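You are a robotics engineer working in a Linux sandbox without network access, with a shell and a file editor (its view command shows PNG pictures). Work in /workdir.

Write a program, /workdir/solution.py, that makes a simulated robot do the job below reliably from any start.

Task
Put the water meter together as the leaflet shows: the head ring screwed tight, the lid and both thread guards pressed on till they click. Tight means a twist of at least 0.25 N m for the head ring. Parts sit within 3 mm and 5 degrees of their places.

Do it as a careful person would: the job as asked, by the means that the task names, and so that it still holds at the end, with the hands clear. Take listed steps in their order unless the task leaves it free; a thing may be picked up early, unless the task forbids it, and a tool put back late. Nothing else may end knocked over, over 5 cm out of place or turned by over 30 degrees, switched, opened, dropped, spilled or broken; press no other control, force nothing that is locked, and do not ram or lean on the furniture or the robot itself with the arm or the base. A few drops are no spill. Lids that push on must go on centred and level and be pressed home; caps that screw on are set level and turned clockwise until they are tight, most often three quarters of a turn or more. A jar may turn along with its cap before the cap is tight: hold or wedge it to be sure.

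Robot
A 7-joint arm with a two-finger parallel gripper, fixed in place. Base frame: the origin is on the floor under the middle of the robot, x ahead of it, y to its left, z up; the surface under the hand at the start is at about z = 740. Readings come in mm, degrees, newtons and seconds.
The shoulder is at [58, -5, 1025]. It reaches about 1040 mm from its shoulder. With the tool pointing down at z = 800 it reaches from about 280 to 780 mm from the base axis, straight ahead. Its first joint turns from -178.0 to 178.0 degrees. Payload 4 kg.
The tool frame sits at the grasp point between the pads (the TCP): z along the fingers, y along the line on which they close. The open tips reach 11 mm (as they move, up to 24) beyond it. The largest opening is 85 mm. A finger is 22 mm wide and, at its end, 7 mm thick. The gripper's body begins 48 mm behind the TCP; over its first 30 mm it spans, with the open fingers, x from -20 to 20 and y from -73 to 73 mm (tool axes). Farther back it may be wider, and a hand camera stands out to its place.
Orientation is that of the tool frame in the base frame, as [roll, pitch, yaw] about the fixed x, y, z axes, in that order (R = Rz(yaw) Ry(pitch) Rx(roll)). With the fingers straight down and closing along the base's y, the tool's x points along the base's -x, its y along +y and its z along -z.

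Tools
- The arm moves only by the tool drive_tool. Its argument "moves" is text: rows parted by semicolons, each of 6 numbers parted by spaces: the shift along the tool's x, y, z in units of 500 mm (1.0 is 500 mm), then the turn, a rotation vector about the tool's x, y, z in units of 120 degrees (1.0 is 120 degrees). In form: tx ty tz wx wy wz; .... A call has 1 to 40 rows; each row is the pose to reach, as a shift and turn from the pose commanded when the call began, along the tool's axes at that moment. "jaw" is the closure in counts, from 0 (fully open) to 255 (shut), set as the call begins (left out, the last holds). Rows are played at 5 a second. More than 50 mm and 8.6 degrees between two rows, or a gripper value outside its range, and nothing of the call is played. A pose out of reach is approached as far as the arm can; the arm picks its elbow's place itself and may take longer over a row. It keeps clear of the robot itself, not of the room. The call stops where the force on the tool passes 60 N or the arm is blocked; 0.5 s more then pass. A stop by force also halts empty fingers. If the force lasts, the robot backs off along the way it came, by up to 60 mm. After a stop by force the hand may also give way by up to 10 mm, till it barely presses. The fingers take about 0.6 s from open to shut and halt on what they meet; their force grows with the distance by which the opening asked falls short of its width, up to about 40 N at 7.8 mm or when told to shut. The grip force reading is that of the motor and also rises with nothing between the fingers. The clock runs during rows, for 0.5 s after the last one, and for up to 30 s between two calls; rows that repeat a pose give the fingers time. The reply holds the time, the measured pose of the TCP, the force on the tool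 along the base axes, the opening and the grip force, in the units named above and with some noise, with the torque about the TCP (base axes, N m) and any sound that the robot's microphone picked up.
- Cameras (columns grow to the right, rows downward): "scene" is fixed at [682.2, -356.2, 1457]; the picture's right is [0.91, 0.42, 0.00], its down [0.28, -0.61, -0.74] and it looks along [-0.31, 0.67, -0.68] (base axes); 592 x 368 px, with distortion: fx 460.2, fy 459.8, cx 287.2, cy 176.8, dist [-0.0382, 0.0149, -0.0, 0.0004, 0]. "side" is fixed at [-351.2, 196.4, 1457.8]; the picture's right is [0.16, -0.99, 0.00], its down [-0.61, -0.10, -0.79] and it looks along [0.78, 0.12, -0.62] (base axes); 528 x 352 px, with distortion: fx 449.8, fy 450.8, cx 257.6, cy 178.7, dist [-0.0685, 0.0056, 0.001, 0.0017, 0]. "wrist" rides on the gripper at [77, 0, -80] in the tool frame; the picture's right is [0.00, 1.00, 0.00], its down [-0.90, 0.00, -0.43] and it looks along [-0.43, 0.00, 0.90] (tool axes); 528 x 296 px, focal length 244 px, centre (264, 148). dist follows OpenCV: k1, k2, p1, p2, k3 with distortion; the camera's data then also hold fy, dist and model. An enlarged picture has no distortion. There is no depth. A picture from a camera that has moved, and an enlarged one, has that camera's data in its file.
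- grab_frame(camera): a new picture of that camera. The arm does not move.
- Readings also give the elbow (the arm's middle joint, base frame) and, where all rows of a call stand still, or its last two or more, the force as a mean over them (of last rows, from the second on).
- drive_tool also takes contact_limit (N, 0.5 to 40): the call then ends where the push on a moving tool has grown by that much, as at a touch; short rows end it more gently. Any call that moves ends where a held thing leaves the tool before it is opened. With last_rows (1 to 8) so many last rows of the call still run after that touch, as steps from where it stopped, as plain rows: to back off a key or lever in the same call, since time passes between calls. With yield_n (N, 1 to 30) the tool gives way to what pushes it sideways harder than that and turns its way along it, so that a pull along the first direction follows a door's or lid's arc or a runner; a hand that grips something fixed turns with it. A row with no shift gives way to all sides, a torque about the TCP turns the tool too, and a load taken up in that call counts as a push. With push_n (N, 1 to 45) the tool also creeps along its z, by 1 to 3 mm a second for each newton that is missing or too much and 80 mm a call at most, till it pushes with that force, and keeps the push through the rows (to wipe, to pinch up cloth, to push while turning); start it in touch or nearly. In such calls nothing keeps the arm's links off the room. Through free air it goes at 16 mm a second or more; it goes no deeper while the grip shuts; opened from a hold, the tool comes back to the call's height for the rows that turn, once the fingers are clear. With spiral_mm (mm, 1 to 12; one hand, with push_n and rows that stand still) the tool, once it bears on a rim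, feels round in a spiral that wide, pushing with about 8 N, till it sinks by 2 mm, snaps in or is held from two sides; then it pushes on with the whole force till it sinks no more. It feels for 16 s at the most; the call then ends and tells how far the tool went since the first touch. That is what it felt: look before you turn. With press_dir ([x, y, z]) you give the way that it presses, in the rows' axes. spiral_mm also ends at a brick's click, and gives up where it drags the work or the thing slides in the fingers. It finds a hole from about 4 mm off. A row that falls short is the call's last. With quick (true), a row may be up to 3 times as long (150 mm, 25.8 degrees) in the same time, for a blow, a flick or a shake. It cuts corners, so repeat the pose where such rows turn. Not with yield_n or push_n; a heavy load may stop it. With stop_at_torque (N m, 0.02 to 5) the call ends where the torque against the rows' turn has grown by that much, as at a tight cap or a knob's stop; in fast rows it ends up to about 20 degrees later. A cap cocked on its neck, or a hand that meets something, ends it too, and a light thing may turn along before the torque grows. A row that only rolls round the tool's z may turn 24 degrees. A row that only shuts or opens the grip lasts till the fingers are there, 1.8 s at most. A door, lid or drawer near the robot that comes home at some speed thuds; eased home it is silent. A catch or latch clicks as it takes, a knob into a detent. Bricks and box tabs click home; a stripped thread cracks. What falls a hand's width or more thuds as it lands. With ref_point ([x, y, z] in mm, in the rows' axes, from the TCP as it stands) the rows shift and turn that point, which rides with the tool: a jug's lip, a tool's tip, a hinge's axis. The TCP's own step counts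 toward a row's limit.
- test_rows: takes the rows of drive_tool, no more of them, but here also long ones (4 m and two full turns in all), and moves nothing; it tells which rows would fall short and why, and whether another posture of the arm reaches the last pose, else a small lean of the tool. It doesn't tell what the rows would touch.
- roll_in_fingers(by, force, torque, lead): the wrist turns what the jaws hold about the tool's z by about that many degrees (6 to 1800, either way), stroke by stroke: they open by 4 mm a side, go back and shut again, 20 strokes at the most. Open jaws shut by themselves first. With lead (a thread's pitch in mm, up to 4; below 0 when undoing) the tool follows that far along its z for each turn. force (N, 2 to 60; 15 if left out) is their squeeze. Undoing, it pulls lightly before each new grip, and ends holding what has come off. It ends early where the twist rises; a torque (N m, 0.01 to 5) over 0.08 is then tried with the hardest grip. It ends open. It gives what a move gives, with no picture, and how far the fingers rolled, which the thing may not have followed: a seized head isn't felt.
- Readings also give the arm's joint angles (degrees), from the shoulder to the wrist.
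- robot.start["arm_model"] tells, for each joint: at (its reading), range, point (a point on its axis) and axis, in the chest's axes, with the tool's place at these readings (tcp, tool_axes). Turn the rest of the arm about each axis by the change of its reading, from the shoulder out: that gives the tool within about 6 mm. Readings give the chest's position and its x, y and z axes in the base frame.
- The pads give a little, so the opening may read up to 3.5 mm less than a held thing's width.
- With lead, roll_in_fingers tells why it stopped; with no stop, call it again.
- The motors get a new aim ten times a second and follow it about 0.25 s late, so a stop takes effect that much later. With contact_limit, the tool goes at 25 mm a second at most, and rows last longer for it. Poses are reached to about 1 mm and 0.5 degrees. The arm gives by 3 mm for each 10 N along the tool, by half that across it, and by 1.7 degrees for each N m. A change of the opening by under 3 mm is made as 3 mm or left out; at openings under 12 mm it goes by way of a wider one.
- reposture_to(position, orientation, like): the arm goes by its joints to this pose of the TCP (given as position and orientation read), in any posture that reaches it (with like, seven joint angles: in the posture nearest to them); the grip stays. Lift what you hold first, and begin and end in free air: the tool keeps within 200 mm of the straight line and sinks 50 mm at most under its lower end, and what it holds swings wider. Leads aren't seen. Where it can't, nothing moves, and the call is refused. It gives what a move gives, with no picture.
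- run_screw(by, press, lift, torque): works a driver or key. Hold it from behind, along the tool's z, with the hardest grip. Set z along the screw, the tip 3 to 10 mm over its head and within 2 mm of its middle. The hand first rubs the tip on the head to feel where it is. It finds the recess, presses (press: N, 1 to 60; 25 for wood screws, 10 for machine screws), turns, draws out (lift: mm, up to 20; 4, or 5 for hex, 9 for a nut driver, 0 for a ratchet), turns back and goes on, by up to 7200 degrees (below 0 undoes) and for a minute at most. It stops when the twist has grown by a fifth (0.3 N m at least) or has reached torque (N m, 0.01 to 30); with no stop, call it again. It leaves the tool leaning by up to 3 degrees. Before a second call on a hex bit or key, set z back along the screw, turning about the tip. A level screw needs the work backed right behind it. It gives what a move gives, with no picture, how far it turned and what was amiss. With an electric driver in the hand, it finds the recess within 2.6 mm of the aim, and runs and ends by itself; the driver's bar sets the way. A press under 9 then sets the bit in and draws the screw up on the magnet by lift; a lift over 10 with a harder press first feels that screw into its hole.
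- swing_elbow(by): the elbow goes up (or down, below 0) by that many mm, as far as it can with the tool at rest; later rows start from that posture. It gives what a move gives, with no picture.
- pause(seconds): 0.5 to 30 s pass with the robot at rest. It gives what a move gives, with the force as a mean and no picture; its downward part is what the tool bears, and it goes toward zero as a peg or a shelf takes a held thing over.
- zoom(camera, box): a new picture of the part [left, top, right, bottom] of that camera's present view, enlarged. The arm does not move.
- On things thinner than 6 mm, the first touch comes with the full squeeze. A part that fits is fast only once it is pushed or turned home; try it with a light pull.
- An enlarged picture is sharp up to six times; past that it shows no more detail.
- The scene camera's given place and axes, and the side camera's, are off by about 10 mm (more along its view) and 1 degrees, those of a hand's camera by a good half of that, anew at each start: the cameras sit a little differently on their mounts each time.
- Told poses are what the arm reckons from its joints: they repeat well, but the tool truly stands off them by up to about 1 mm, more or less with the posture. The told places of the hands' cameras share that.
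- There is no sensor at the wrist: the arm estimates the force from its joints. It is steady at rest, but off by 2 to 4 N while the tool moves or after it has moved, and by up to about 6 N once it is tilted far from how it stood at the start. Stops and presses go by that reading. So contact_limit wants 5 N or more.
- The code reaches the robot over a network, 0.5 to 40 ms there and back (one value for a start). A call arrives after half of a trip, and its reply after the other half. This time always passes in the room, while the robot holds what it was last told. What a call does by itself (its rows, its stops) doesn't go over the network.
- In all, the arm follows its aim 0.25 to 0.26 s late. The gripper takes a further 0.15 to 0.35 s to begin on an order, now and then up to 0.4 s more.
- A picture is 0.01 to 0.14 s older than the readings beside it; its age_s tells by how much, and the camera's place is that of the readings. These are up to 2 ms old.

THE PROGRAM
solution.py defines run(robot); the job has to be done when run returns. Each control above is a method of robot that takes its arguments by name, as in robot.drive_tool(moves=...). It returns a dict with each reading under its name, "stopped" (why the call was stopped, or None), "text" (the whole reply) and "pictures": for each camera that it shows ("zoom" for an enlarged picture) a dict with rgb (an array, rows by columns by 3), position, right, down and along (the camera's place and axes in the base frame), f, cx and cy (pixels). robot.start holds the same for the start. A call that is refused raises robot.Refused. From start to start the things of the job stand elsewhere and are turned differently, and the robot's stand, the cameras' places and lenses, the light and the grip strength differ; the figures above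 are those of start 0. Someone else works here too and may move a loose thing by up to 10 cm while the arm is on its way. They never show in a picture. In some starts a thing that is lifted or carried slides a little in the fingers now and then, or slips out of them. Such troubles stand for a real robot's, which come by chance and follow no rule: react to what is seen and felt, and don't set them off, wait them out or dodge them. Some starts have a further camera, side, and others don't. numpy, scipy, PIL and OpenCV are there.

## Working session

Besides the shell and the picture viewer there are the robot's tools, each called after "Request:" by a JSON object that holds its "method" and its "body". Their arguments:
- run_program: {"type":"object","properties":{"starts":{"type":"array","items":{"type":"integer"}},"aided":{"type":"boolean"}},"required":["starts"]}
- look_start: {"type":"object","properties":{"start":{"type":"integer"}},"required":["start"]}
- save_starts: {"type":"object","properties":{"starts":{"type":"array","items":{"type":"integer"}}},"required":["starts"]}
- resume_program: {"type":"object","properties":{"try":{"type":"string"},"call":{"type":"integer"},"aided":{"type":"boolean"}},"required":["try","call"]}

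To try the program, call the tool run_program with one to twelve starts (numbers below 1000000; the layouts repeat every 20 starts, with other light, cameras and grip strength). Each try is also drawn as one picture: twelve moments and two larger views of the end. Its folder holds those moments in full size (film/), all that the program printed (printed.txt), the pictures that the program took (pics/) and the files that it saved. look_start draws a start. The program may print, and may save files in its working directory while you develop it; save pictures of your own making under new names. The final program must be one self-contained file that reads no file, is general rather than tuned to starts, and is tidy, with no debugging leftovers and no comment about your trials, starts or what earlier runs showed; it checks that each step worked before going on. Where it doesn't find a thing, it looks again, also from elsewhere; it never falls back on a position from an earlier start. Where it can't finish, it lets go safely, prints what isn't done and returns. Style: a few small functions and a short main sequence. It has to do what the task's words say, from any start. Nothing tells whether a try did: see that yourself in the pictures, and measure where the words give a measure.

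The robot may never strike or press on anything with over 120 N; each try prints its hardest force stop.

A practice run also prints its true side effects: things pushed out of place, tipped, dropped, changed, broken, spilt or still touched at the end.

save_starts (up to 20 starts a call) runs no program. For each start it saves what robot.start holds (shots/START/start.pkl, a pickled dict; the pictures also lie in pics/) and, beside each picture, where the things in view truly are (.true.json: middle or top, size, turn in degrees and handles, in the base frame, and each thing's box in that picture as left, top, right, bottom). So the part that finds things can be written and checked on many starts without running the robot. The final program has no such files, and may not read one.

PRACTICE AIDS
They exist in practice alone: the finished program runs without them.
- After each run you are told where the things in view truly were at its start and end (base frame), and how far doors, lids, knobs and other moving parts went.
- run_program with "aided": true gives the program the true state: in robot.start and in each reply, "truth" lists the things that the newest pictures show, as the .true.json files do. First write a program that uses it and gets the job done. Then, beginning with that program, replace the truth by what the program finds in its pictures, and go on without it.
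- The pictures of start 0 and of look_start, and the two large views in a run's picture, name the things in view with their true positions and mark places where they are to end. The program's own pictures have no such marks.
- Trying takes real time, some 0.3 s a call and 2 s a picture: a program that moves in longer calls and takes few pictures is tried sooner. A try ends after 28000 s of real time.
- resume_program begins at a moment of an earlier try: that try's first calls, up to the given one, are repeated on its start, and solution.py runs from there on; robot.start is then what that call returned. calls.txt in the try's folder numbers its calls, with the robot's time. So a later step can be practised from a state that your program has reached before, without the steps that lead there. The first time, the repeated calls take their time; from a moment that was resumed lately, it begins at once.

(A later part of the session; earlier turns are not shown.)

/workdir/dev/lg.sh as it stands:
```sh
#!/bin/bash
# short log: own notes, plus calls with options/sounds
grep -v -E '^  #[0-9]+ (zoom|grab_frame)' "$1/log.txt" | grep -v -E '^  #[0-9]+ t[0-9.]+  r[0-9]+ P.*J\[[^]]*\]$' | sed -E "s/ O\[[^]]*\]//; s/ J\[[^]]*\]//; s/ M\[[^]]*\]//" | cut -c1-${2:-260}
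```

```bash
cd /workdir; R=$(ls -d runs/* | tail -1); dev/lg.sh $R 230 | grep -v -E "'jaw'|see#.* ok .*(pick|see_held)" | head -120
```

```text
-> calibrate (array([452.15, 324.67, 740.  ]), -45.1, array([-3.21,  1.09, -3.68, -0.13,  0.34,  0.62]))
TROUBLE the sieve basket is not where it was expected measure_loose<scan
see#19 NO sieve basket measure_loose<scan<survey [418.93 324.93 747.29] d [ 4.78 -5.74  7.29] rot [-0. -0. -0.] tilt 0.0 sup 0.29 col False ('T', [250.0, 366.0, 752.0], 0)
TROUBLE the sieve basket is not where it was expected measure_loose<scan
see#20 NO sieve basket measure_loose<scan<survey [717.36  13.83 743.96] d [-8.78 -0.85  3.96] rot [ 0. -0. -0.] tilt 0.0 sup 0.18 col True ('T', [250.0, 366.0, 752.0], 0)
TROUBLE the sieve basket is not where it was expected measure_loose<scan
see#21 NO sieve basket measure_loose<scan<survey [ 859.32 -116.58  750.05] d [-18.83  14.75  10.05] rot [ 0. -0.  0.] tilt 0.0 sup 0.19 col True ('T', [250.0, 366.0, 752.0], 0)
TROUBLE the sieve basket is not where it was expected measure_loose<scan
see#22 NO sieve basket measure_loose<scan<survey [457.06 280.58 739.5 ] d [ 0.92 -8.09 -0.5 ] rot [-0.  0. -0.] tilt 0.0 sup 0.2 col False ('T', [250.0, 366.0, 752.0], 0)
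TROUBLE the measuring cup is not where it was expected measure_loose<scan
see#23 NO measuring cup measure_loose<scan<survey [794.64 311.95 740.09] d [6.5  9.28 0.09] rot [-0. -0. -0.] tilt 0.0 sup 0.11 col True ('T', [326.0, 639.0, 755.0], 0)
TROUBLE the measuring cup is not where it was expected measure_loose<scan
see#24 NO measuring cup measure_loose<scan<survey [450.94 481.68 743.64] d [ 8.8  -3.    3.64] rot [-0.  0.  0.] tilt 0.0 sup 0.19 col True ('T', [326.0, 639.0, 755.0], 0)
TROUBLE the measuring cup is not where it was expected measure_loose<scan
see#25 NO measuring cup measure_loose<scan<survey [ 867.93 -180.24  739.94] d [ 1.79 -4.91 -0.06] rot [-0. -0. -0.] tilt 0.0 sup 0.09 col False ('T', [326.0, 639.0, 755.0], 0)
TROUBLE the measuring cup is not where it was expected measure_loose<scan
see#26 NO measuring cup measure_loose<scan<survey [709.5  337.66 740.16] d [-2.65 -5.01  0.16] rot [ 0. -0.  0.] tilt 0.0 sup 0.17 col True ('T', [326.0, 639.0, 755.0], 0)
see#27 ok impeller measure_loose<scan<survey [379.61 243.47 743.72] d [-0.53 -1.2   3.72] rot [-0.  0. -0.] tilt 0.0 sup 0.85 col True ('T', [380.0, 243.0, 763.0], 0)
TROUBLE the dial register is not where it was expected measure_loose<scan
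see#28 NO dial register measure_loose<scan<survey [788.11 297.27 739.52] d [-4.04 -7.4  -0.48] rot [-0.  0.  0.] tilt 0.0 sup 0.14 col False ('T', [145.0, 442.0, 752.0], 0)
TROUBLE the dial register is not where it was expected measure_loose<scan
see#29 NO dial register measure_loose<scan<survey [453.92 482.19 739.91] d [ 9.77 -6.48 -0.09] rot [0. 0. 0.] tilt 0.0 sup 0.17 col False ('T', [145.0, 442.0, 752.0], 0)
TROUBLE the dial register is not where it was expected measure_loose<scan
see#30 NO dial register measure_loose<scan<survey [714.54 352.17 739.84] d [ 0.39  5.5  -0.16] rot [ 0. -0. -0.] tilt 0.0 sup 0.14 col False ('T', [145.0, 442.0, 752.0], 0)
TROUBLE the dial register is not where it was expected measure_loose<scan
see#31 NO dial register measure_loose<scan<survey [631.85 386.27 745.89] d [ 1.7  -4.4   5.89] rot [-0. -0.  0.] tilt 0.0 sup 0.25 col True ('T', [145.0, 442.0, 752.0], 0)
see#32 ok seal ring measure_loose<scan<survey [490.67 158.74 750.62] d [-1.47  2.06  4.62] rot [-0. -0.  0.] tilt 0.0 sup 0.73 col True ('T', [491.0, 159.0, 752.0], 0)
TROUBLE the head ring is not where it was expected measure_loose<scan
see#33 NO head ring measure_loose<scan<survey [404.38 104.96 739.35] d [ 0.24 -3.71 -0.65] rot [-0. -0. -0.] tilt 0.0 sup 0.48 col True ('T', [405.0, 106.0, 771.0], 0)
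TROUBLE the head ring is not where it was expected measure_loose<scan
see#34 NO head ring measure_loose<scan<survey [348.98 181.62 728.43] d [ -9.16  -9.05 -11.57] rot [-0. -0.  0.] tilt 0.0 sup 0.11 col False ('T', [405.0, 106.0, 771.0], 0)
TROUBLE the head ring is not where it was expected measure_loose<scan
see#35 NO head ring measure_loose<scan<survey [353.   183.01 740.06] d [-7.15 -7.66  0.06] rot [-0. -0.  0.] tilt 0.0 sup 0.08 col False ('T', [405.0, 106.0, 771.0], 0)
see#36 ok dial lid measure_loose<scan<survey [542.21  78.27 742.74] d [0.07 3.59 2.74] rot [ 0. -0.  0.] tilt 0.0 sup 0.86 col True ('T', [544.0, 77.0, 746.0], 0)
see#37 ok thread guard measure_loose<scan<survey [356.74 190.14 740.27] d [-1.41  1.47  0.27] rot [  0.    -0.   141.58] tilt 0.0 sup 0.72 col True ('T', [294.0, 429.0, 756.0], 90) ('T', [357.0, 191.0, 756.0], 90)
TROUBLE the second thread guard is not where it was expected measure_loose<scan
see#38 NO second thread guard measure_loose<scan<survey [405.76  79.86 740.67] d [1.61 1.19 0.67] rot [ -0.     0.   113.16] tilt 0.0 sup 0.31 col False ('T', [294.0, 429.0, 756.0], 90) ('T', [357.0, 191.0, 756.0], 90)
TROUBLE the sieve basket is not where it was expected measure_loose<scan
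see#41 NO sieve basket measure_loose<scan<survey [951.23 179.08 740.28] d [-0.92 -3.59  0.28] rot [-0. -0.  0.] tilt 0.0 sup 0.14 col True ('T', [250.0, 366.0, 752.0], 0)
TROUBLE the sieve basket is not where it was expected measure_loose<scan
see#42 NO sieve basket measure_loose<scan<survey [ 780.77 -174.51  739.95] d [ 4.62  0.82 -0.05] rot [ 0. -0.  0.] tilt 0.0 sup 0.11 col True ('T', [250.0, 366.0, 752.0], 0)
TROUBLE the sieve basket is not where it was expected measure_loose<scan
see#43 NO sieve basket measure_loose<scan<survey [859.06 -79.71 747.88] d [2.92 7.62 7.88] rot [ 0.  0. -0.] tilt 0.0 sup 0.26 col False ('T', [250.0, 366.0, 752.0], 0)
TROUBLE the measuring cup is not where it was expected measure_loose<scan
see#44 NO measuring cup measure_loose<scan<survey [783.38 307.39 741.38] d [-2.76  2.72  1.38] rot [-0.  0.  0.] tilt 0.0 sup 0.19 col True ('T', [326.0, 639.0, 755.0], 0)
TROUBLE the measuring cup is not where it was expected measure_loose<scan
see#45 NO measuring cup measure_loose<scan<survey [709.49 353.55 746.23] d [5.35 6.88 6.23] rot [ 0. -0.  0.] tilt 0.0 sup 0.1 col True ('T', [326.0, 639.0, 755.0], 0)
TROUBLE the measuring cup is not where it was expected measure_loose<scan
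see#46 NO measuring cup measure_loose<scan<survey [830.65 354.79 744.54] d [0.5  8.12 4.54] rot [ 0.  0. -0.] tilt 0.0 sup 0.15 col True ('T', [326.0, 639.0, 755.0], 0)
TROUBLE the measuring cup is not where it was expected measure_loose<scan
see#47 NO measuring cup measure_loose<scan<survey [950.17 416.29 737.71] d [-1.97  9.62 -2.29] rot [-0. -0. -0.] tilt 0.0 sup 0.03 col False ('T', [326.0, 639.0, 755.0], 0)
TROUBLE the dial register is not where it was expected measure_loose<scan
see#48 NO dial register measure_loose<scan<survey [785.66 311.31 737.29] d [-4.49  4.64 -2.71] rot [-0.  0.  0.] tilt 0.0 sup 0.17 col False ('T', [145.0, 442.0, 752.0], 0)
TROUBLE the dial register is not where it was expected measure_loose<scan
see#49 NO dial register measure_loose<scan<survey [702.86 348.23 752.4 ] d [-1.29 -4.44 12.4 ] rot [-0.  0.  0.] tilt 0.0 sup 0.12 col False ('T', [145.0, 442.0, 752.0], 0)
TROUBLE the dial register is not where it was expected measure_loose<scan
see#50 NO dial register measure_loose<scan<survey [826.53 357.65 746.48] d [-5.62  6.98  6.48] rot [ 0. -0. -0.] tilt 0.0 sup 0.11 col False ('T', [145.0, 442.0, 752.0], 0)
TROUBLE the dial register is not where it was expected measure_loose<scan
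see#51 NO dial register measure_loose<scan<survey [662.02 368.17 740.8 ] d [1.87 5.5  0.8 ] rot [ 0.  0. -0.] tilt 0.0 sup 0.14 col False ('T', [145.0, 442.0, 752.0], 0)
TROUBLE the head ring is not where it was expected measure_loose<scan
see#52 NO head ring measure_loose<scan<survey [ 889.83 -122.95  740.48] d [ 9.68 -1.62  0.48] rot [ 0. -0.  0.] tilt 0.0 sup 0.2 col True ('T', [405.0, 106.0, 771.0], 0)
TROUBLE the head ring is not where it was expected measure_loose<scan
see#53 NO head ring measure_loose<scan<survey [ 930.81 -174.27  738.61] d [ 8.66  1.06 -1.39] rot [-0. -0.  0.] tilt 0.0 sup 0.09 col False ('T', [405.0, 106.0, 771.0], 0)
see#56 ok sieve basket measure_loose<scan<survey [249.21 365.06 738.65] d [-0.93 -3.61 -1.35] rot [-0.  0.  0.] tilt 0.0 sup 0.83 col True ('T', [250.0, 366.0, 752.0], 0)
TROUBLE the measuring cup is not where it was expected measure_loose<scan
see#57 NO measuring cup measure_loose<scan<survey [712.15 100.67 740.  ] d [-0. -0.  0.] rot [ 0. -0.  0.] tilt 0.0 sup 0.0 col False ('T', [326.0, 639.0, 755.0], 0)
TROUBLE the measuring cup is not where it was expected measure_loose<scan
see#58 NO measuring cup measure_loose<scan<survey [962.19  77.88 740.06] d [10.04  5.2   0.06] rot [-0. -0.  0.] tilt 0.0 sup 0.03 col False ('T', [326.0, 639.0, 755.0], 0)
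TROUBLE the measuring cup is not where it was expected measure_loose<scan
see#59 NO measuring cup measure_loose<scan<survey [496.9  619.97 740.2 ] d [ -9.24 -10.7    0.2 ] rot [-0. -0.  0.] tilt 0.0 sup 0.09 col True ('T', [326.0, 639.0, 755.0], 0)
TROUBLE the measuring cup is not where it was expected measure_loose<scan
see#60 NO measuring cup measure_loose<scan<survey [445.54 486.19 739.09] d [ 9.39 -2.48 -0.91] rot [ 0.  0. -0.] tilt 0.0 sup 0.16 col True ('T', [326.0, 639.0, 755.0], 0)
see#61 ok bearing plate measure_loose<scan<survey [355.18 389.69 740.43] d [-0.97  3.02  0.43] rot [-0. -0. -0.] tilt 0.0 sup 0.94 col True ('T', [356.0, 390.0, 747.0], 0)
TROUBLE the dial register is not where it was expected measure_loose<scan
see#62 NO dial register measure_loose<scan<survey [716.23 103.01 739.89] d [-7.91 10.34 -0.11] rot [ 0. -0. -0.] tilt 0.0 sup 0.02 col False ('T', [145.0, 442.0, 752.0], 0)
TROUBLE the dial register is not where it was expected measure_loose<scan
see#63 NO dial register measure_loose<scan<survey [957.97  81.08 740.05] d [ 5.83 10.41  0.05] rot [-0. -0.  0.] tilt 0.0 sup 0.04 col False ('T', [145.0, 442.0, 752.0], 0)
TROUBLE the dial register is not where it was expected measure_loose<scan
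see#64 NO dial register measure_loose<scan<survey [503.38 618.31 740.24] d [ -6.77 -10.36   0.24] rot [ 0. -0. -0.] tilt 0.0 sup 0.12 col False ('T', [145.0, 442.0, 752.0], 0)
TROUBLE the dial register is not where it was expected measure_loose<scan
see#65 NO dial register measure_loose<scan<survey [447.64 484.02 739.23] d [ 5.49 -4.65 -0.77] rot [ 0.  0. -0.] tilt 0.0 sup 0.22 col False ('T', [145.0, 442.0, 752.0], 0)
TROUBLE the head ring is not where it was expected measure_loose<scan
see#66 NO head ring measure_loose<scan<survey [385.21 146.45 742.55] d [-6.94  7.77  2.55] rot [0. 0. 0.] tilt 0.0 sup 0.15 col True ('T', [405.0, 106.0, 771.0], 0)
TROUBLE the head ring is not where it was expected measure_loose<scan
see#67 NO head ring measure_loose<scan<survey [348.   192.14 739.19] d [-0.15 -8.53 -0.81] rot [-0. -0.  0.] tilt 0.0 sup 0.07 col False ('T', [405.0, 106.0, 771.0], 0)
TROUBLE the head ring is not where it was expected measure_loose<scan
see#68 NO head ring measure_loose<scan<survey [346.42 182.64 726.22] d [  0.28 -20.04 -13.78] rot [-0. -0. -0.] tilt 0.0 sup 0.07 col False ('T', [405.0, 106.0, 771.0], 0)
see#69 ok second thread guard measure_loose<scan<survey [293.21 428.51 743.77] d [-2.94 -0.16  3.77] rot [  0.    -0.   116.48] tilt 0.0 sup 0.65 col True ('T', [294.0, 429.0, 756.0], 90) ('T', [357.0, 191.0, 756.0], 90)
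TROUBLE the measuring cup is not where it was expected measure_loose<scan
see#72 NO measuring cup measure_loose<scan<survey [149.05 444.14 739.08] d [ 2.91  3.47 -0.92] rot [-0.  0.  0.] tilt 0.0 sup 0.28 col True ('T', [326.0, 639.0, 755.0], 0)
TROUBLE the measuring cup is not where it was expected measure_loose<scan
see#73 NO measuring cup measure_loose<scan<survey [304.57 172.81 739.96] d [ 6.42  8.14 -0.04] rot [-0. -0. -0.] tilt 0.0 sup 0.03 col False ('T', [326.0, 639.0, 755.0], 0)
TROUBLE the measuring cup is not where it was expected measure_loose<scan
see#74 NO measuring cup measure_loose<scan<survey [442.92 488.64 740.28] d [ 0.78 -0.03  0.28] rot [-0.  0. -0.] tilt 0.0 sup 0.16 col True ('T', [326.0, 639.0, 755.0], 0)
TROUBLE the measuring cup is not where it was expected measure_loose<scan
see#75 NO measuring cup measure_loose<scan<survey [872.01 313.01 736.6 ] d [ 9.86  2.34 -3.4 ] rot [-0. -0.  0.] tilt 0.0 sup 0.16 col False ('T', [326.0, 639.0, 755.0], 0)
see#76 ok dial register measure_loose<scan<survey [144.33 441.48 740.5 ] d [ 4.18 -1.19  0.5 ] rot [-0.  0.  0.] tilt 0.0 sup 0.7 col True ('T', [145.0, 442.0, 752.0], 0)
TROUBLE the head ring is not where it was expected measure_loose<scan
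see#77 NO head ring measure_loose<scan<survey [400.97 145.96 741.97] d [-1.18 13.29  1.97] rot [0. 0. 0.] tilt 0.0 sup 0.17 col True ('T', [405.0, 106.0, 771.0], 0)
see#78 ok head ring measure_loose<scan<survey [404.85 103.76 739.72] d [-1.3  11.09 -0.28] rot [-0. -0.  0.] tilt 0.0 sup 0.6 col True ('T', [405.0, 106.0, 771.0], 0)
TROUBLE the measuring cup is not where it was expected measure_loose<scan
see#81 NO measuring cup measure_loose<scan<survey [440.52  38.57 740.  ] d [ 0.38 -0.1   0.  ] rot [ 0. -0. -0.] tilt 0.0 sup 0.03 col False ('T', [326.0, 639.0, 755.0], 0)
TROUBLE the measuring cup is not where it was expected measure_loose<scan
see#82 NO measuring cup measure_loose<scan<survey [ 715.24 -178.58  739.9 ] d [-2.91 -3.25 -0.1 ] rot [-0.  0. -0.] tilt 0.0 sup 0.14 col True ('T', [326.0, 639.0, 755.0], 0)
TROUBLE the measuring cup is not where it was expected measure_loose<scan
see#83 NO measuring cup measure_loose<scan<survey [685.08 -63.97 739.55] d [ 4.93  1.36 -0.45] rot [ 0. -0. -0.] tilt 0.0 sup 0.17 col True ('T', [326.0, 639.0, 755.0], 0)
TROUBLE the measuring cup is not where it was expected measure_loose<scan
see#84 NO measuring cup measure_loose<scan<survey [938.65 -17.87 740.02] d [-13.5   -6.54   0.02] rot [0. 0. 0.] tilt 0.0 sup 0.03 col False ('T', [326.0, 639.0, 755.0], 0)
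TROUBLE the measuring cup is not where it was expected measure_loose<scan
see#89 NO measuring cup measure_loose<scan<survey [786.93 309.08 736.29] d [-3.21  4.41 -3.71] rot [ 0. -0. -0.] tilt 0.0 sup 0.15 col True ('T', [326.0, 639.0, 755.0], 0)
TROUBLE the measuring cup is not where it was expected measure_loose<scan
see#90 NO measuring cup measure_loose<scan<survey [509.59 450.16 740.02] d [-10.55   5.49   0.02] rot [ 0. -0. -0.] tilt 0.0 sup 0.22 col True ('T', [326.0, 639.0, 755.0], 0)
TROUBLE the measuring cup is not where it was expected measure_loose<scan
see#91 NO measuring cup measure_loose<scan<survey [721.46 338.16 726.39] d [  9.31  -4.51 -13.61] rot [-0. -0. -0.] tilt 0.0 sup 0.2 col True ('T', [326.0, 639.0, 755.0], 0)
TROUBLE the measuring cup is not where it was expected measure_loose<scan
see#92 NO measuring cup measure_loose<scan<survey [623.98 383.51 738.27] d [-4.16 -3.16 -1.73] rot [-0. -0. -0.] tilt 0.0 sup 0.16 col True ('T', [326.0, 639.0, 755.0], 0)
TROUBLE the measuring cup is not where it was expected measure_loose<scan
see#95 NO measuring cup measure_loose<scan<survey [143.87 443.89 730.54] d [-0.27  5.22 -9.46] rot [ 0. -0. -0.] tilt 0.0 sup 0.3 col True ('T', [326.0, 639.0, 755.0], 0)
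TROUBLE the measuring cup is not where it was expected measure_loose<scan
see#96 NO measuring cup measure_loose<scan<survey [141.96 446.74 738.  ] d [-4.19  8.07 -2.  ] rot [-0. -0. -0.] tilt 0.0 sup 0.28 col True ('T', [326.0, 639.0, 755.0], 0)
```

```bash
cd /workdir; ls dev runs; wc -l dev/p*.py; cat dev/p1_motion.py dev/p2_vision.py
```

```text
dev:
base0.py
build.sh
c1.py
fit0.py
hook.py
lg.sh
m1.py
m2.py
m3.py
m4.py
m5.py
mont.py
off.py
p1_motion.py
p2_vision.py
p3_fit.py
p4_eye.py
p5_parts.py
p6_bench.py
p7_steps.py
sf.py
t1.py
t2.py
t3.py
t4.py
t5.py
x_1.py
x_2.py
x_collect.py
x_lib.py
x_log.py

runs:
002_start0
003_start1
004_start0
005_start1
006_start1
007_start1
008_start20
008_start21
008_start22
009_start20
009_start21
010_start0
011_start0
012_start0
013_start0
014_start0
015_start0
016_start0
017_start0
018_start0
019_start0
020_start0
  199 dev/p1_motion.py
  110 dev/p2_vision.py
  166 dev/p3_fit.py
   94 dev/p4_eye.py
   97 dev/p5_parts.py
  111 dev/p6_bench.py
  230 dev/p7_steps.py
 1007 total
"""Assemble the water meter: sieve, cup, impeller, plate, register, seal, head ring, lid, guards.

Lengths are in mm and angles in degrees. A pose is a (position, axes) pair in the base frame.
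The heading is the compass direction in which the wrist camera looks when the fingers point down.
"""
from contextlib import suppress
from dataclasses import dataclass, replace
from itertools import product

import cv2
import numpy as np
from scipy.ndimage import binary_fill_holes, distance_transform_edt, map_coordinates, maximum_filter
from scipy.optimize import least_squares
from scipy.spatial.transform import Rotation

X, Y, Z = np.eye(3)
TABLE = 740.0
SHOULDER = np.array([59.0, 0.0, 1025.0])
WRIST_TO_TCP = 310.0
WRIST_RANGE = (265.0, 722.0)  # usable distance from the shoulder to the wrist
CAMERA_IN_TOOL = np.array([77.0, 0.0, -80.0])


class Trouble(Exception):
    """A step did not work."""


# ---------------------------------------------------------------- geometry

def turn(vector):
    return Rotation.from_rotvec(vector, degrees=True).as_matrix()


def turn_between(axes, other):
    """The rotation vector, in the first frame, that leads to the second."""
    return Rotation.from_matrix(axes.T @ other).as_rotvec(degrees=True)


def unit(v):
    return v / np.linalg.norm(v, axis=-1, keepdims=True)


def length(v):
    return float(np.linalg.norm(v))


def wrap(angle):
    return (angle + 180) % 360 - 180


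def compass(angle):
    return turn(Z * angle)[:, 0]


def bearing(v):
    return float(np.degrees(np.arctan2(v[1], v[0])))


def azimuth(point):
    return bearing(point - SHOULDER)


def at_height(point, z):
    return np.array([point[0], point[1], z])


def swing(a, b):
    """The shortest rotation vector that takes the direction a to b."""
    axis = np.cross(a, b)
    return axis / max(length(axis), 1e-9) * np.degrees(np.arctan2(length(axis), a @ b))


def placed(points, pose):
    return pose[0] + points @ pose[1].T


def moved(pose, change):
    """A pose shifted along and turned about its own axes."""
    return placed(np.array(change[:3]), pose), pose[1] @ turn(change[3:])


def tilt(pose):
    return length(swing(Z, pose[1][:, 2]))


def tool_pose(grasp, pose):
    """Where the tool is when the part that it holds in this grasp has that pose."""
    axes = pose[1] @ grasp[1].T
    return pose[0] - axes @ grasp[0], axes


def tool_axes(heading, lean=np.zeros(3)):
    return turn(lean) @ turn(Z * heading) @ np.diag([-1.0, 1.0, -1.0])


def heading_and_lean(axes):
    lean = swing(-Z, axes[:, 2])
    return bearing(-(turn(-lean) @ axes)[:, 0]), lean


def in_reach(pos, axes):
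    return WRIST_RANGE[0] < length(pos - axes[:, 2] * WRIST_TO_TCP - SHOULDER) < WRIST_RANGE[1]


def roll_at(point, heading):
    """About where the last joint stands for this heading; 0 is the middle of its range."""
    return wrap(heading - azimuth(point) + 180)


def tip_length(opening):
    """How far the fingertips stand beyond the TCP."""
    return np.sqrt(57.5 ** 2 - (opening / 2 - 5.7) ** 2) - 33.2


# ---------------------------------------------------------------- arm

class Hand:
    """Moves the tool and keeps its latest readings."""

    def __init__(self, robot):
        self.robot = robot
        self.aim = np.eye(3)  # the commanded axes, which rows refer to
        self.grasp = None  # the pose of the held part in the tool frame
        self.read(robot.start)

    def read(self, reply):
        self.reply = reply
        self.pos = np.array(reply['position'], float)
        self.axes = Rotation.from_euler('xyz', reply['orientation'], degrees=True).as_matrix()
        self.force = np.array(reply['contact_force'], float)
        self.opening = reply['opening']
        if length(turn_between(self.aim, self.axes)) > 0.7:
            self.aim = self.axes
        return reply

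    def play(self, steps, **options):
        """Run (shift in base axes, tool axes) steps; tell whether the call was stopped."""
        rows = [np.r_[self.aim.T @ shift / 500, turn_between(self.aim, axes) / 120]
                for shift, axes in steps]
        text = ';'.join(' '.join(f'{v:.6f}' for v in row) for row in rows)
        reply = self.robot.drive_tool(moves=text, **options)
        self.aim = steps[-1][1]
        return bool(self.read(reply)['stopped'])

    def shift(self, offset, axes=None, step=15.0, rest=1, **options):
        """A short straight move. The arm aims at whole millimetres."""
        offset = np.round(offset)
        twist = turn_between(self.aim, self.aim if axes is None else axes)
        count = int(np.clip(np.ceil(max(length(offset) / step, length(twist) / 5)), 1, 38))
        shares = np.r_[np.arange(1, count + 1) / count, np.ones(rest)]
        return self.play([(offset * s, self.aim @ turn(twist * s)) for s in shares], **options)

    def go(self, pos, axes=None, **options):
        return self.shift(pos - self.pos, axes, **options)

    def settle(self, pos, axes=None):
        """Come as near to a close pose as the arm can."""
        self.go(pos, axes)
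        if np.abs(pos - self.pos).max() > 0.6:
            self.go(pos)

    def travel(self, pos, axes, speed=40.0):
        """A long, smooth move that keeps the last joint in range and stays off the base."""
        start, (heading0, lean0), (heading, lean) = self.pos, *map(heading_and_lean, (self.aim, axes))
        roll0 = self.reply['joint angles'][6]
        roll0 += wrap(roll_at(start, heading0) - roll0)
        roll = roll_at(pos, heading)
        sweep = roll - roll0 + wrap(azimuth(pos) - azimuth(start))
        if abs(sweep) > 300 and abs(roll0 + wrap(roll - roll0)) < 190:
            sweep = wrap(sweep)
        need = max(length(pos - start) / speed, np.hypot(sweep, length(lean - lean0)) / 7.5)
        count = int(np.ceil(1.5 * need)) + 1
        nearest = min(330, length((start - SHOULDER)[:2]), length((pos - SHOULDER)[:2]))
        path = []
        for s in np.arange(1, count + 1) / count:
            s = s * s * (3 - 2 * s)
            point = start + (pos - start) * s
            point += compass(azimuth(point)) * max(0, nearest - length((point - SHOULDER)[:2]))
            path.append((point, tool_axes(heading0 + sweep * s, lean0 + (lean - lean0) * s)))
        path.append(path[-1])
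        for leg in np.array_split(range(len(path)), np.ceil(max(len(path) / 40, abs(sweep) / 130))):
            if self.play([(path[row][0] - self.pos, path[row][1]) for row in leg]):
                raise Trouble('the arm was stopped on its way: ' + self.reply['stopped'])
        if length(self.pos - pos) > 8:
            raise Trouble('the arm did not reach its place')

    def jaws(self, opening):
        counts = int(np.clip(round((85.2 - opening) * 3), 0, 255))
        self.play([(np.zeros(3), self.aim)], jaw=counts)

    def rise(self, z):
        if self.pos[2] < z - 1:
            self.go(at_height(self.pos, z), step=20)

    def held(self):
        return placed(self.grasp[0], (self.pos, self.axes)), self.axes @ self.grasp[1]

    def hold(self, pose):
        self.grasp = (pose[0] - self.pos) @ self.axes, self.axes.T @ pose[1]


# ---------------------------------------------------------------- pictures

COLOURS = {  # by lightness and by log(R/G) and log(B/G), each less that of the table
    'table': lambda light, r, b: (light > -0.9) & (abs(r) < 0.12) & (abs(b) < 0.15),
    'wood': lambda light, r, b: (r > 0.15) & (r < 0.6) & (b < -0.1) & (b < -0.45 * r),
    'black': lambda light, r, b: (light < -0.6) & (abs(r) < 0.4) & (abs(b) < 0.45),
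    'white': lambda light, r, b: (light > 0.08) & (r + b > 0.1) & (r < 0.3) & (abs(b - 0.13) < 0.2),
    'blue': lambda light, r, b: (b > 0.3) & (r < 0.0),
    'green': lambda light, r, b: (r < -0.22) & (b < -0.08),
    'red': lambda light, r, b: (r > 0.35) & (b > -0.42 * r),
    'orange': lambda light, r, b: (r > 0.4) & (b < -0.42 * r) & (b > -3.2 * (r - 0.25)),
    'gold': lambda light, r, b: (b < -0.22) & (r > -0.02) & (r < 0.6) & (b < -1.1 * r),
    'yellow': lambda light, r, b: (b < -0.3) & (r > -0.05) & (r < 0.13 - 0.17 * b),
}


class View:
    """A wrist picture. The mount is the camera's true shift and turn from where it is told."""

    def __init__(self, picture, mount):
        self.rgb, self.mount = picture['rgb'], mount
        self.f, self.centre = picture['f'], np.array([picture['cx'], picture['cy']]) - 0.5
        told = np.column_stack([picture[name] for name in ('right', 'down', 'along')])
        self.told = np.array(picture['position'], float), Rotation.from_matrix(told).as_matrix()
        self.smooth = cv2.GaussianBlur(np.sqrt(self.rgb.astype(np.float32) / 255), (0, 0), 1.0)

    def pose(self, mount=None):
        mount = self.mount if mount is None else mount
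        return self.told[0] + self.told[1] @ mount[:3], self.told[1] @ turn(mount[3:])

    def project(self, points, mount=None):
        eye, axes = self.pose(mount)
        seen = (points - eye) @ axes
        return self.f * seen[..., :2] / np.maximum(seen[..., 2:], 1) + self.centre

    def hit(self, pixels, z):
        """Where the rays through these pixels meet a level plane."""
        eye, axes = self.pose()
        flat = (np.asarray(pixels, float) - self.centre) / self.f
        rays = flat @ axes[:, :2].T + axes[:, 2]
        return eye + rays * (z - eye[2]) / rays[..., 2:]

    def sample(self, image, points):
        return map_coordinates(image, self.project(points)[:, ::-1].T, order=1)

    def tones(self):
        logs = np.log(cv2.GaussianBlur(self.rgb.astype(np.float32), (0, 0), 0.6) + 8)
        return np.dstack([logs[..., 1], logs[..., 0] - logs[..., 1], logs[..., 2] - logs[..., 1]])

    def table_tone(self):
        tones = self.tones()
        light, r, b = tones.transpose(2, 0, 1)
        greenish = (r + b < -0.12) & (abs(r + 0.1) < 0.15) & (b > -0.4) & (light > 4)
        if greenish.sum() < 200:
            return np.array([4.9, -0.12, -0.19])
        return np.median(tones[greenish & (r + b <= np.median((r + b)[greenish]))], axis=0)

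    def mask(self, colour):
        if not hasattr(self, 'relative'):
            self.relative = (self.tones() - self.table_tone()).transpose(2, 0, 1)
        return COLOURS[colour](*self.relative).astype(np.float32)


class Plan:
    """A square of a level plane, on which a picture is seen as from straight above."""

    def __init__(self, view, middle, half, cell):
        steps = np.arange(-half, half + cell, cell)
        self.points = middle + steps[None, :, None] * X + steps[:, None, None] * Y
        self.pixels = view.project(self.points).astype(np.float32)
        self.cell = cell

    def draw(self, image):
        return cv2.remap(image, self.pixels, None, cv2.INTER_LINEAR)

    def offsets(self, half):
        steps = np.arange(-(half // self.cell), half // self.cell + 1) * self.cell
        return np.meshgrid(steps, steps)

    @staticmethod
    def mean(layer, region):
        return cv2.filter2D(layer, -1, region.astype(np.float32) / region.sum())

    def peaks(self, score, least):
        best = (score == maximum_filter(score, int(30 / self.cell))) & (score > least)
        return sorted(zip(*np.nonzero(best)), key=lambda cell: -score[cell])


def spot_housings(view, middle, half):
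    """Brass discs with a pipe on either side, as (score, pose), the best first."""
    plan = Plan(view, at_height(middle, TABLE + 42), half, 2.5)
    brass = plan.draw(view.mask('gold'))
    x, y = plan.offsets(82)
    body = np.hypot(x, y) - 28
    disc = plan.mean(brass, body < -3)
    rows, columns = np.nonzero(disc > 0.7)
    if not len(rows):
        return []
    crop = np.s_[max(rows.min() - 35, 0):rows.max() + 35, max(columns.min() - 35, 0):columns.max() + 35]
    scores, angles = [], range(0, 180, 6)
    for angle in angles:
        along, across = np.tensordot(turn(Z * angle)[:2, :2].T, [x, y], 1)
        gap = np.minimum(body, np.maximum(abs(along) - 66, abs(across) - 14))
        pipes = [plan.mean(brass[crop], (gap < -1) & (side * along > 36)) for side in (1, -1)]
        scores.append(np.minimum(*pipes) * disc[crop] - plan.mean(brass[crop], (gap > 3) & (gap < 14)))
    score, best = np.max(scores, axis=0), np.argmax(scores, axis=0)
    return [(score[cell], (at_height(plan.points[crop][cell], TABLE), turn(Z * angles[best[cell]])))
            for cell in plan.peaks(score, 0.4)]
```

```bash
cd /workdir; cat dev/p3_fit.py dev/p4_eye.py
```

```text
# ---------------------------------------------------------------- fitting shapes to edges

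def circle(radius, z, count=48):
    angles = (np.arange(count) + 0.5) * 2 * np.pi / count
    out = np.outer(np.cos(angles), X) + np.outer(np.sin(angles), Y)
    return radius * out + z * Z, np.cross(Z, out)


def line(a, b):
    count = max(2, int(length(b - a) / 2.5))
    return np.linspace(a, b, count + 2)[1:-1], np.tile(unit(b - a), (count, 1))


def flanks(a, b, radius, eye):
    """The two outlines of a cylinder from a to b."""
    axis = unit(b - a)
    to_eye = eye - a - axis * ((eye - a) @ axis)
    if length(to_eye) < 1.5 * radius:
        return []
    near = radius / length(to_eye)
    side = np.cross(axis, unit(to_eye)) * np.sqrt(1 - near ** 2)
    return [line(a + radius * out, b + radius * out)
            for out in (near * unit(to_eye) + side, near * unit(to_eye) - side)]


class Round:
    """A turned shape: its outline as (radius, z) from the foot up, and the hole in its top."""

    def __init__(self, outline, hole=0.0):
        self.outline, self.hole = np.array(outline, float), hole
        self.radius, self.height = self.outline.max(axis=0)

    def curves(self, eye):
        curves = [circle(r, z) for r, z in self.outline]
        if self.hole:
            curves.append(circle(self.hole, self.height))
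        for (r, z), (r1, z1) in zip(self.outline, self.outline[1:]):
            if r == r1 and z1 - z > 6:
                curves += flanks(z * Z, z1 * Z, r, eye)
        return curves

    def above(self, z):
        """What shows of the shape when it is sunk by z into another."""
        return Round([(r, max(h, z)) for r, h in self.outline], self.hole)

    def width(self, points):
        return np.hypot(points[..., 0], points[..., 1])

    def edges(self, eye):
        """Points and tangents of the edges that an eye at this place in the shape's frame sees."""
        points, tangents = map(np.vstack, zip(*self.curves(eye)))
        rays = points[:, None] + unit(eye - points)[:, None] * np.arange(0.7, 90, 0.7)[:, None]
        outer = np.interp(rays[..., 2], *self.outline.T[::-1], left=0, right=0)
        seen = ~((self.width(rays) < outer - 0.1) & (self.width(rays) > self.hole + 0.1)).any(axis=1)
        return points[seen], tangents[seen]


class Housing(Round):
    """The meter's body; its pipes run along x."""

    def __init__(self):
        super().__init__([(28.55, 51), (28.55, FLANGE_Z), (24.04, FLANGE_Z), (24.04, RIM_Z)], 22.05)

    def curves(self, eye):
        curves = [circle(28.55, FLANGE_Z), circle(24.04, RIM_Z), circle(22.05, RIM_Z)]
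        for way in (X, -X):
            for start, end, radius in ((34, 46, 12.5), (46, 51, 15.0), (51, 65, 12.67)):
                curves += flanks(way * start + PIPE_Z * Z, way * end + PIPE_Z * Z, radius, eye)
        return curves


class Guard(Round):
    """An eight-sided cap that lies on a flat, open towards +x."""

    MOUTH = np.array([9.5, 0, 16.5]), turn(-90 * Y)

    def __init__(self):
        super().__init__([(16.5, 0), (16.5, 18), (15.5, 19)])
        self.height = 33.0

    def width(self, points):
        x, y = abs(points[..., 0]), abs(points[..., 1])
        return np.maximum(np.maximum(x, y), (x + y) / np.sqrt(2))

    def curves(self, eye):
        corners = circle(1 / np.cos(np.pi / 8), 0, 8)[0]
        loops = [corners * r + z * Z for r, z in self.outline]
        curves = [line(a, b) for loop in loops for a, b in zip(loop, np.roll(loop, 1, axis=0))]
        return curves + [line(a, b) for a, b in zip(loops[0], loops[1])]

    def edges(self, eye):
        points, tangents = super().edges((eye - self.MOUTH[0]) @ self.MOUTH[1])
        return placed(points, self.MOUTH), tangents @ self.MOUTH[1].T


PIPE_Z, FLANGE_Z, RIM_Z, PIPE_END = 38.0, 56.4, 68.4, 65.3
HOUSING = Housing()


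class Edges:
    """How strongly a picture changes across each edge of a shape, near where that should lie."""

    def __init__(self, view, shape, pose, reach):
        eye = view.pose()[0]
        points, tangents = shape.edges((eye - pose[0]) @ pose[1])
        pixels = view.project(placed(points, pose))
        along = unit(view.project(placed(points + 0.1 * tangents, pose)) - pixels)
        inside = ((pixels > 3) & (pixels < np.array(view.rgb.shape[1::-1]) - 4)).all(axis=1)
        if inside.sum() < 20:
            raise Trouble('a thing is out of view')
        self.view, self.points, self.pixels = view, points[inside], pixels[inside]
        self.normals = along[inside, ::-1] * [1, -1]
        self.scale = view.f / length(placed(self.points, pose).mean(axis=0) - eye)
        self.steps = np.arange(-np.ceil(reach * self.scale) - 2, np.ceil(reach * self.scale) + 2.1, 0.5)
        across = self.pixels[:, None] + self.normals[:, None] * self.steps[:, None]
        samples = np.float32([across + along[inside, None] * s for s in (-1.5, 0, 1.5)])
        colours = np.mean([[map_coordinates(view.smooth[..., c], grid[..., ::-1].T, order=1, mode='nearest').T
                            for c in range(3)] for grid in samples], axis=0)
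        self.slope = np.linalg.norm(np.gradient(colours, 0.5, axis=2), axis=0)
        self.crest = (self.slope == maximum_filter(self.slope, (1, 5))) & (self.slope > 0.007)
        self.crest[:, [0, -1]] = False
        self.snap(reach)

    def offsets(self, pose, mount=None):
        """How far, in pixels, this pose puts the edges from where they were looked for."""
        return ((self.view.project(placed(self.points, pose), mount) - self.pixels) * self.normals).sum(1)

    def snap(self, reach):
        """Choose for each point the strong, near edge."""
        worth = self.crest * np.minimum(self.slope, 0.03) * np.exp(-(self.steps / self.scale / reach) ** 2)
        best = np.clip(worth.argmax(axis=1), 1, len(self.steps) - 2)
        a, b, c = (self.slope[np.arange(len(best)), best + k] for k in (-1, 0, 1))
        self.found = worth.max(axis=1) > 0
        self.at = self.steps[best] + self.found * 0.25 * (a - c) / np.minimum(a - 2 * b + c, -1e-9)

    def misses(self, pose, mount=None):
        return ((self.offsets(pose, mount) - self.at) / self.scale)[self.found]

    def support(self, pose):
        return float((abs(self.misses(pose)) < 0.3).sum() / len(self.points))

    def search(self, pose, freedom):
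        """The change of pose, on a grid, that puts most points on edges."""
        axes = [np.linspace(-f, f, 2 * min(int(f / step), 14) + 1) if f >= step else [0.0]
                for f, step in zip(freedom, [0.6] * 3 + [2.0] * 3)]
        grid = np.stack(np.meshgrid(*axes), -1).reshape(-1, 6)
        rates = np.array([self.offsets(moved(pose, 0.1 * e)) / 0.1 for e in np.eye(6)])
        worth = np.float32(self.crest * np.minimum(self.slope, 0.03))
        worth = cv2.GaussianBlur(worth, (int(3 * self.scale) * 2 + 1, 1), 0.7 * self.scale)
        cells = np.clip(np.float32(grid) @ np.float32(2 * rates) + len(self.steps) / 2, 0, len(self.steps) - 1)
        score = worth[np.arange(len(worth)), cells.astype(int)].mean(axis=1)
        return grid[np.argmax(score * (1 - 0.03 * ((grid / np.maximum(freedom, 1e-6)) ** 2).sum(axis=1)))]


def fit(view, shape, guess, freedom):
    """Fit a pose within about `freedom` (along and about its own axes) of the guess."""
    freedom = np.maximum(np.array(freedom, float), 1e-3)
    reach = length(freedom[:3]) + np.radians(freedom[3:].max()) * shape.radius + 1
    change = Edges(view, shape, guess, reach).search(guess, freedom)
    for reach in (1.0, 0.6, 0.4):
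        edges = Edges(view, shape, moved(guess, change), reach)
        change = least_squares(lambda c: np.r_[edges.misses(moved(guess, c)), 0.15 * c / freedom], change,
                               loss='cauchy', f_scale=reach / 3, x_scale=freedom, max_nfev=12).x
    return moved(guess, change), edges


# ---------------------------------------------------------------- looking

class Eye:
    """The wrist camera, with its mount error once that is measured."""

    def __init__(self, hand):
        self.hand, self.mount = hand, np.zeros(6)
        self.lens = hand.robot.start['pictures']['wrist']
        self.in_tool = hand.axes.T @ View(self.lens, self.mount).told[1]

    def look(self):
        return View(self.hand.robot.grab_frame(camera='wrist')['pictures']['wrist'], self.mount)

    def zoom(self, point, radius):
        """An enlarged picture of what lies within the radius of a point."""
        hand, lens = self.hand, self.lens
        seen = ((point - hand.pos) @ hand.axes - CAMERA_IN_TOOL) @ self.in_tool - self.mount[:3]
        seen = seen @ turn(self.mount[3:])
        size = np.array(lens['rgb'].shape[1::-1])
        half = np.clip(lens['f'] * radius * length(seen) / seen[2] ** 2, 25, size[1] / 2 - 1)
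        middle = np.clip(lens['f'] * seen[:2] / seen[2] + [lens['cx'], lens['cy']], half, size - half)
        reply = hand.robot.zoom(camera='wrist', box=[int(v) for v in np.r_[middle - half, middle + half]])
        return View(reply['pictures']['zoom'], self.mount)


def vantage(point, heading, distance, behind=0.0):
    """The tool pose that has a point so far ahead of the fingers, leaning as little as it can."""
    axis = np.cross(compass(azimuth(point)), Z)
    for angle in sorted(range(-40, 41, 2), key=abs):
        axes = tool_axes(heading, axis * angle)
        pos = point - axes @ [behind, 0, distance]
        if in_reach(pos, axes):
            return pos, axes
    raise Trouble('a place is out of reach')


def see_housing(eye, pose):
    """Fit the housing in a new picture."""
    view = eye.zoom(pose[0] + 45 * Z, 80)
    found = spot_housings(view, pose[0], 110)
    if not found:
        raise Trouble('the housing is not in view')
    pos, axes = found[0][1]
    if axes[:, 0] @ pose[1][:, 0] < 0:
        axes = axes @ turn(180 * Z)
    pose, edges = fit(view, HOUSING, (pos, axes), [7, 7, 18, 0, 0, 6])
    if edges.support(pose) < 0.45:
        raise Trouble('that is not the housing')
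    return view, pose


def calibrate(eye, pose):
    """See the housing from three sides; that gives its pose and the camera's mount error."""
    heading, sights = bearing(pose[1][:, 0]), []
    for turned, distance, behind in ((0, 170, 30), (0, 60, 0), (-90, 60, 0), (-90, 150, 50),
                                     (-180, 170, -30), (-180, 60, 0)):
        eye.hand.travel(*vantage(pose[0] + FLANGE_Z * Z, heading + turned, distance, behind))
        with suppress(Trouble):
            sights.append(see_housing(eye, pose))
    if len(sights) < 4:
        raise Trouble('the housing could not be measured')
    views, poses = zip(*sights)
    first = at_height(poses[0][0], TABLE), poses[0][1]

    def housing(x):
        return moved(first, np.array([x[6], x[7], 0, 0, 0, x[8]]))

    x = np.zeros(9)
    for reach in (0.6, 0.6, 0.4):
        edges = [Edges(view, HOUSING, pose, reach) for view, pose in zip(views, poses)]
        x = least_squares(lambda x: np.concatenate([e.misses(housing(x), x[:6]) for e in edges]
                                                   + [x[:6] / [60, 60, 60, 8, 8, 8]]),
                          x, loss='soft_l1', f_scale=0.15).x
        eye.mount[:], poses = x[:6], [housing(x)] * len(views)
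    return housing(x)


def find_housing(eye):
    """Look over the table from high up, starting where the scene camera points."""
    hand = eye.hand
    scene = View(hand.robot.start['pictures']['scene'], np.zeros(6))
    middle = scene.hit(scene.centre, TABLE)
    for side, radius in ((0, 400), (25, 400), (-25, 400), (10, 480), (-10, 480), (50, 400), (-50, 400)):
        angle = azimuth(middle) + side
        hand.travel(at_height(SHOULDER + radius * compass(angle), TABLE + 380), tool_axes(angle - 30))
        for _, guess in spot_housings(eye.look(), middle, 420)[:3]:
            with suppress(Trouble):
                pos, axes = see_housing(eye, guess)[1]
                heading = bearing(axes[:, 0])
                heading += 180 * (roll_at(pos, heading) < 0)
                return calibrate(eye, (at_height(pos, TABLE), turn(heading * Z)))
    raise Trouble('the housing was not found')
```

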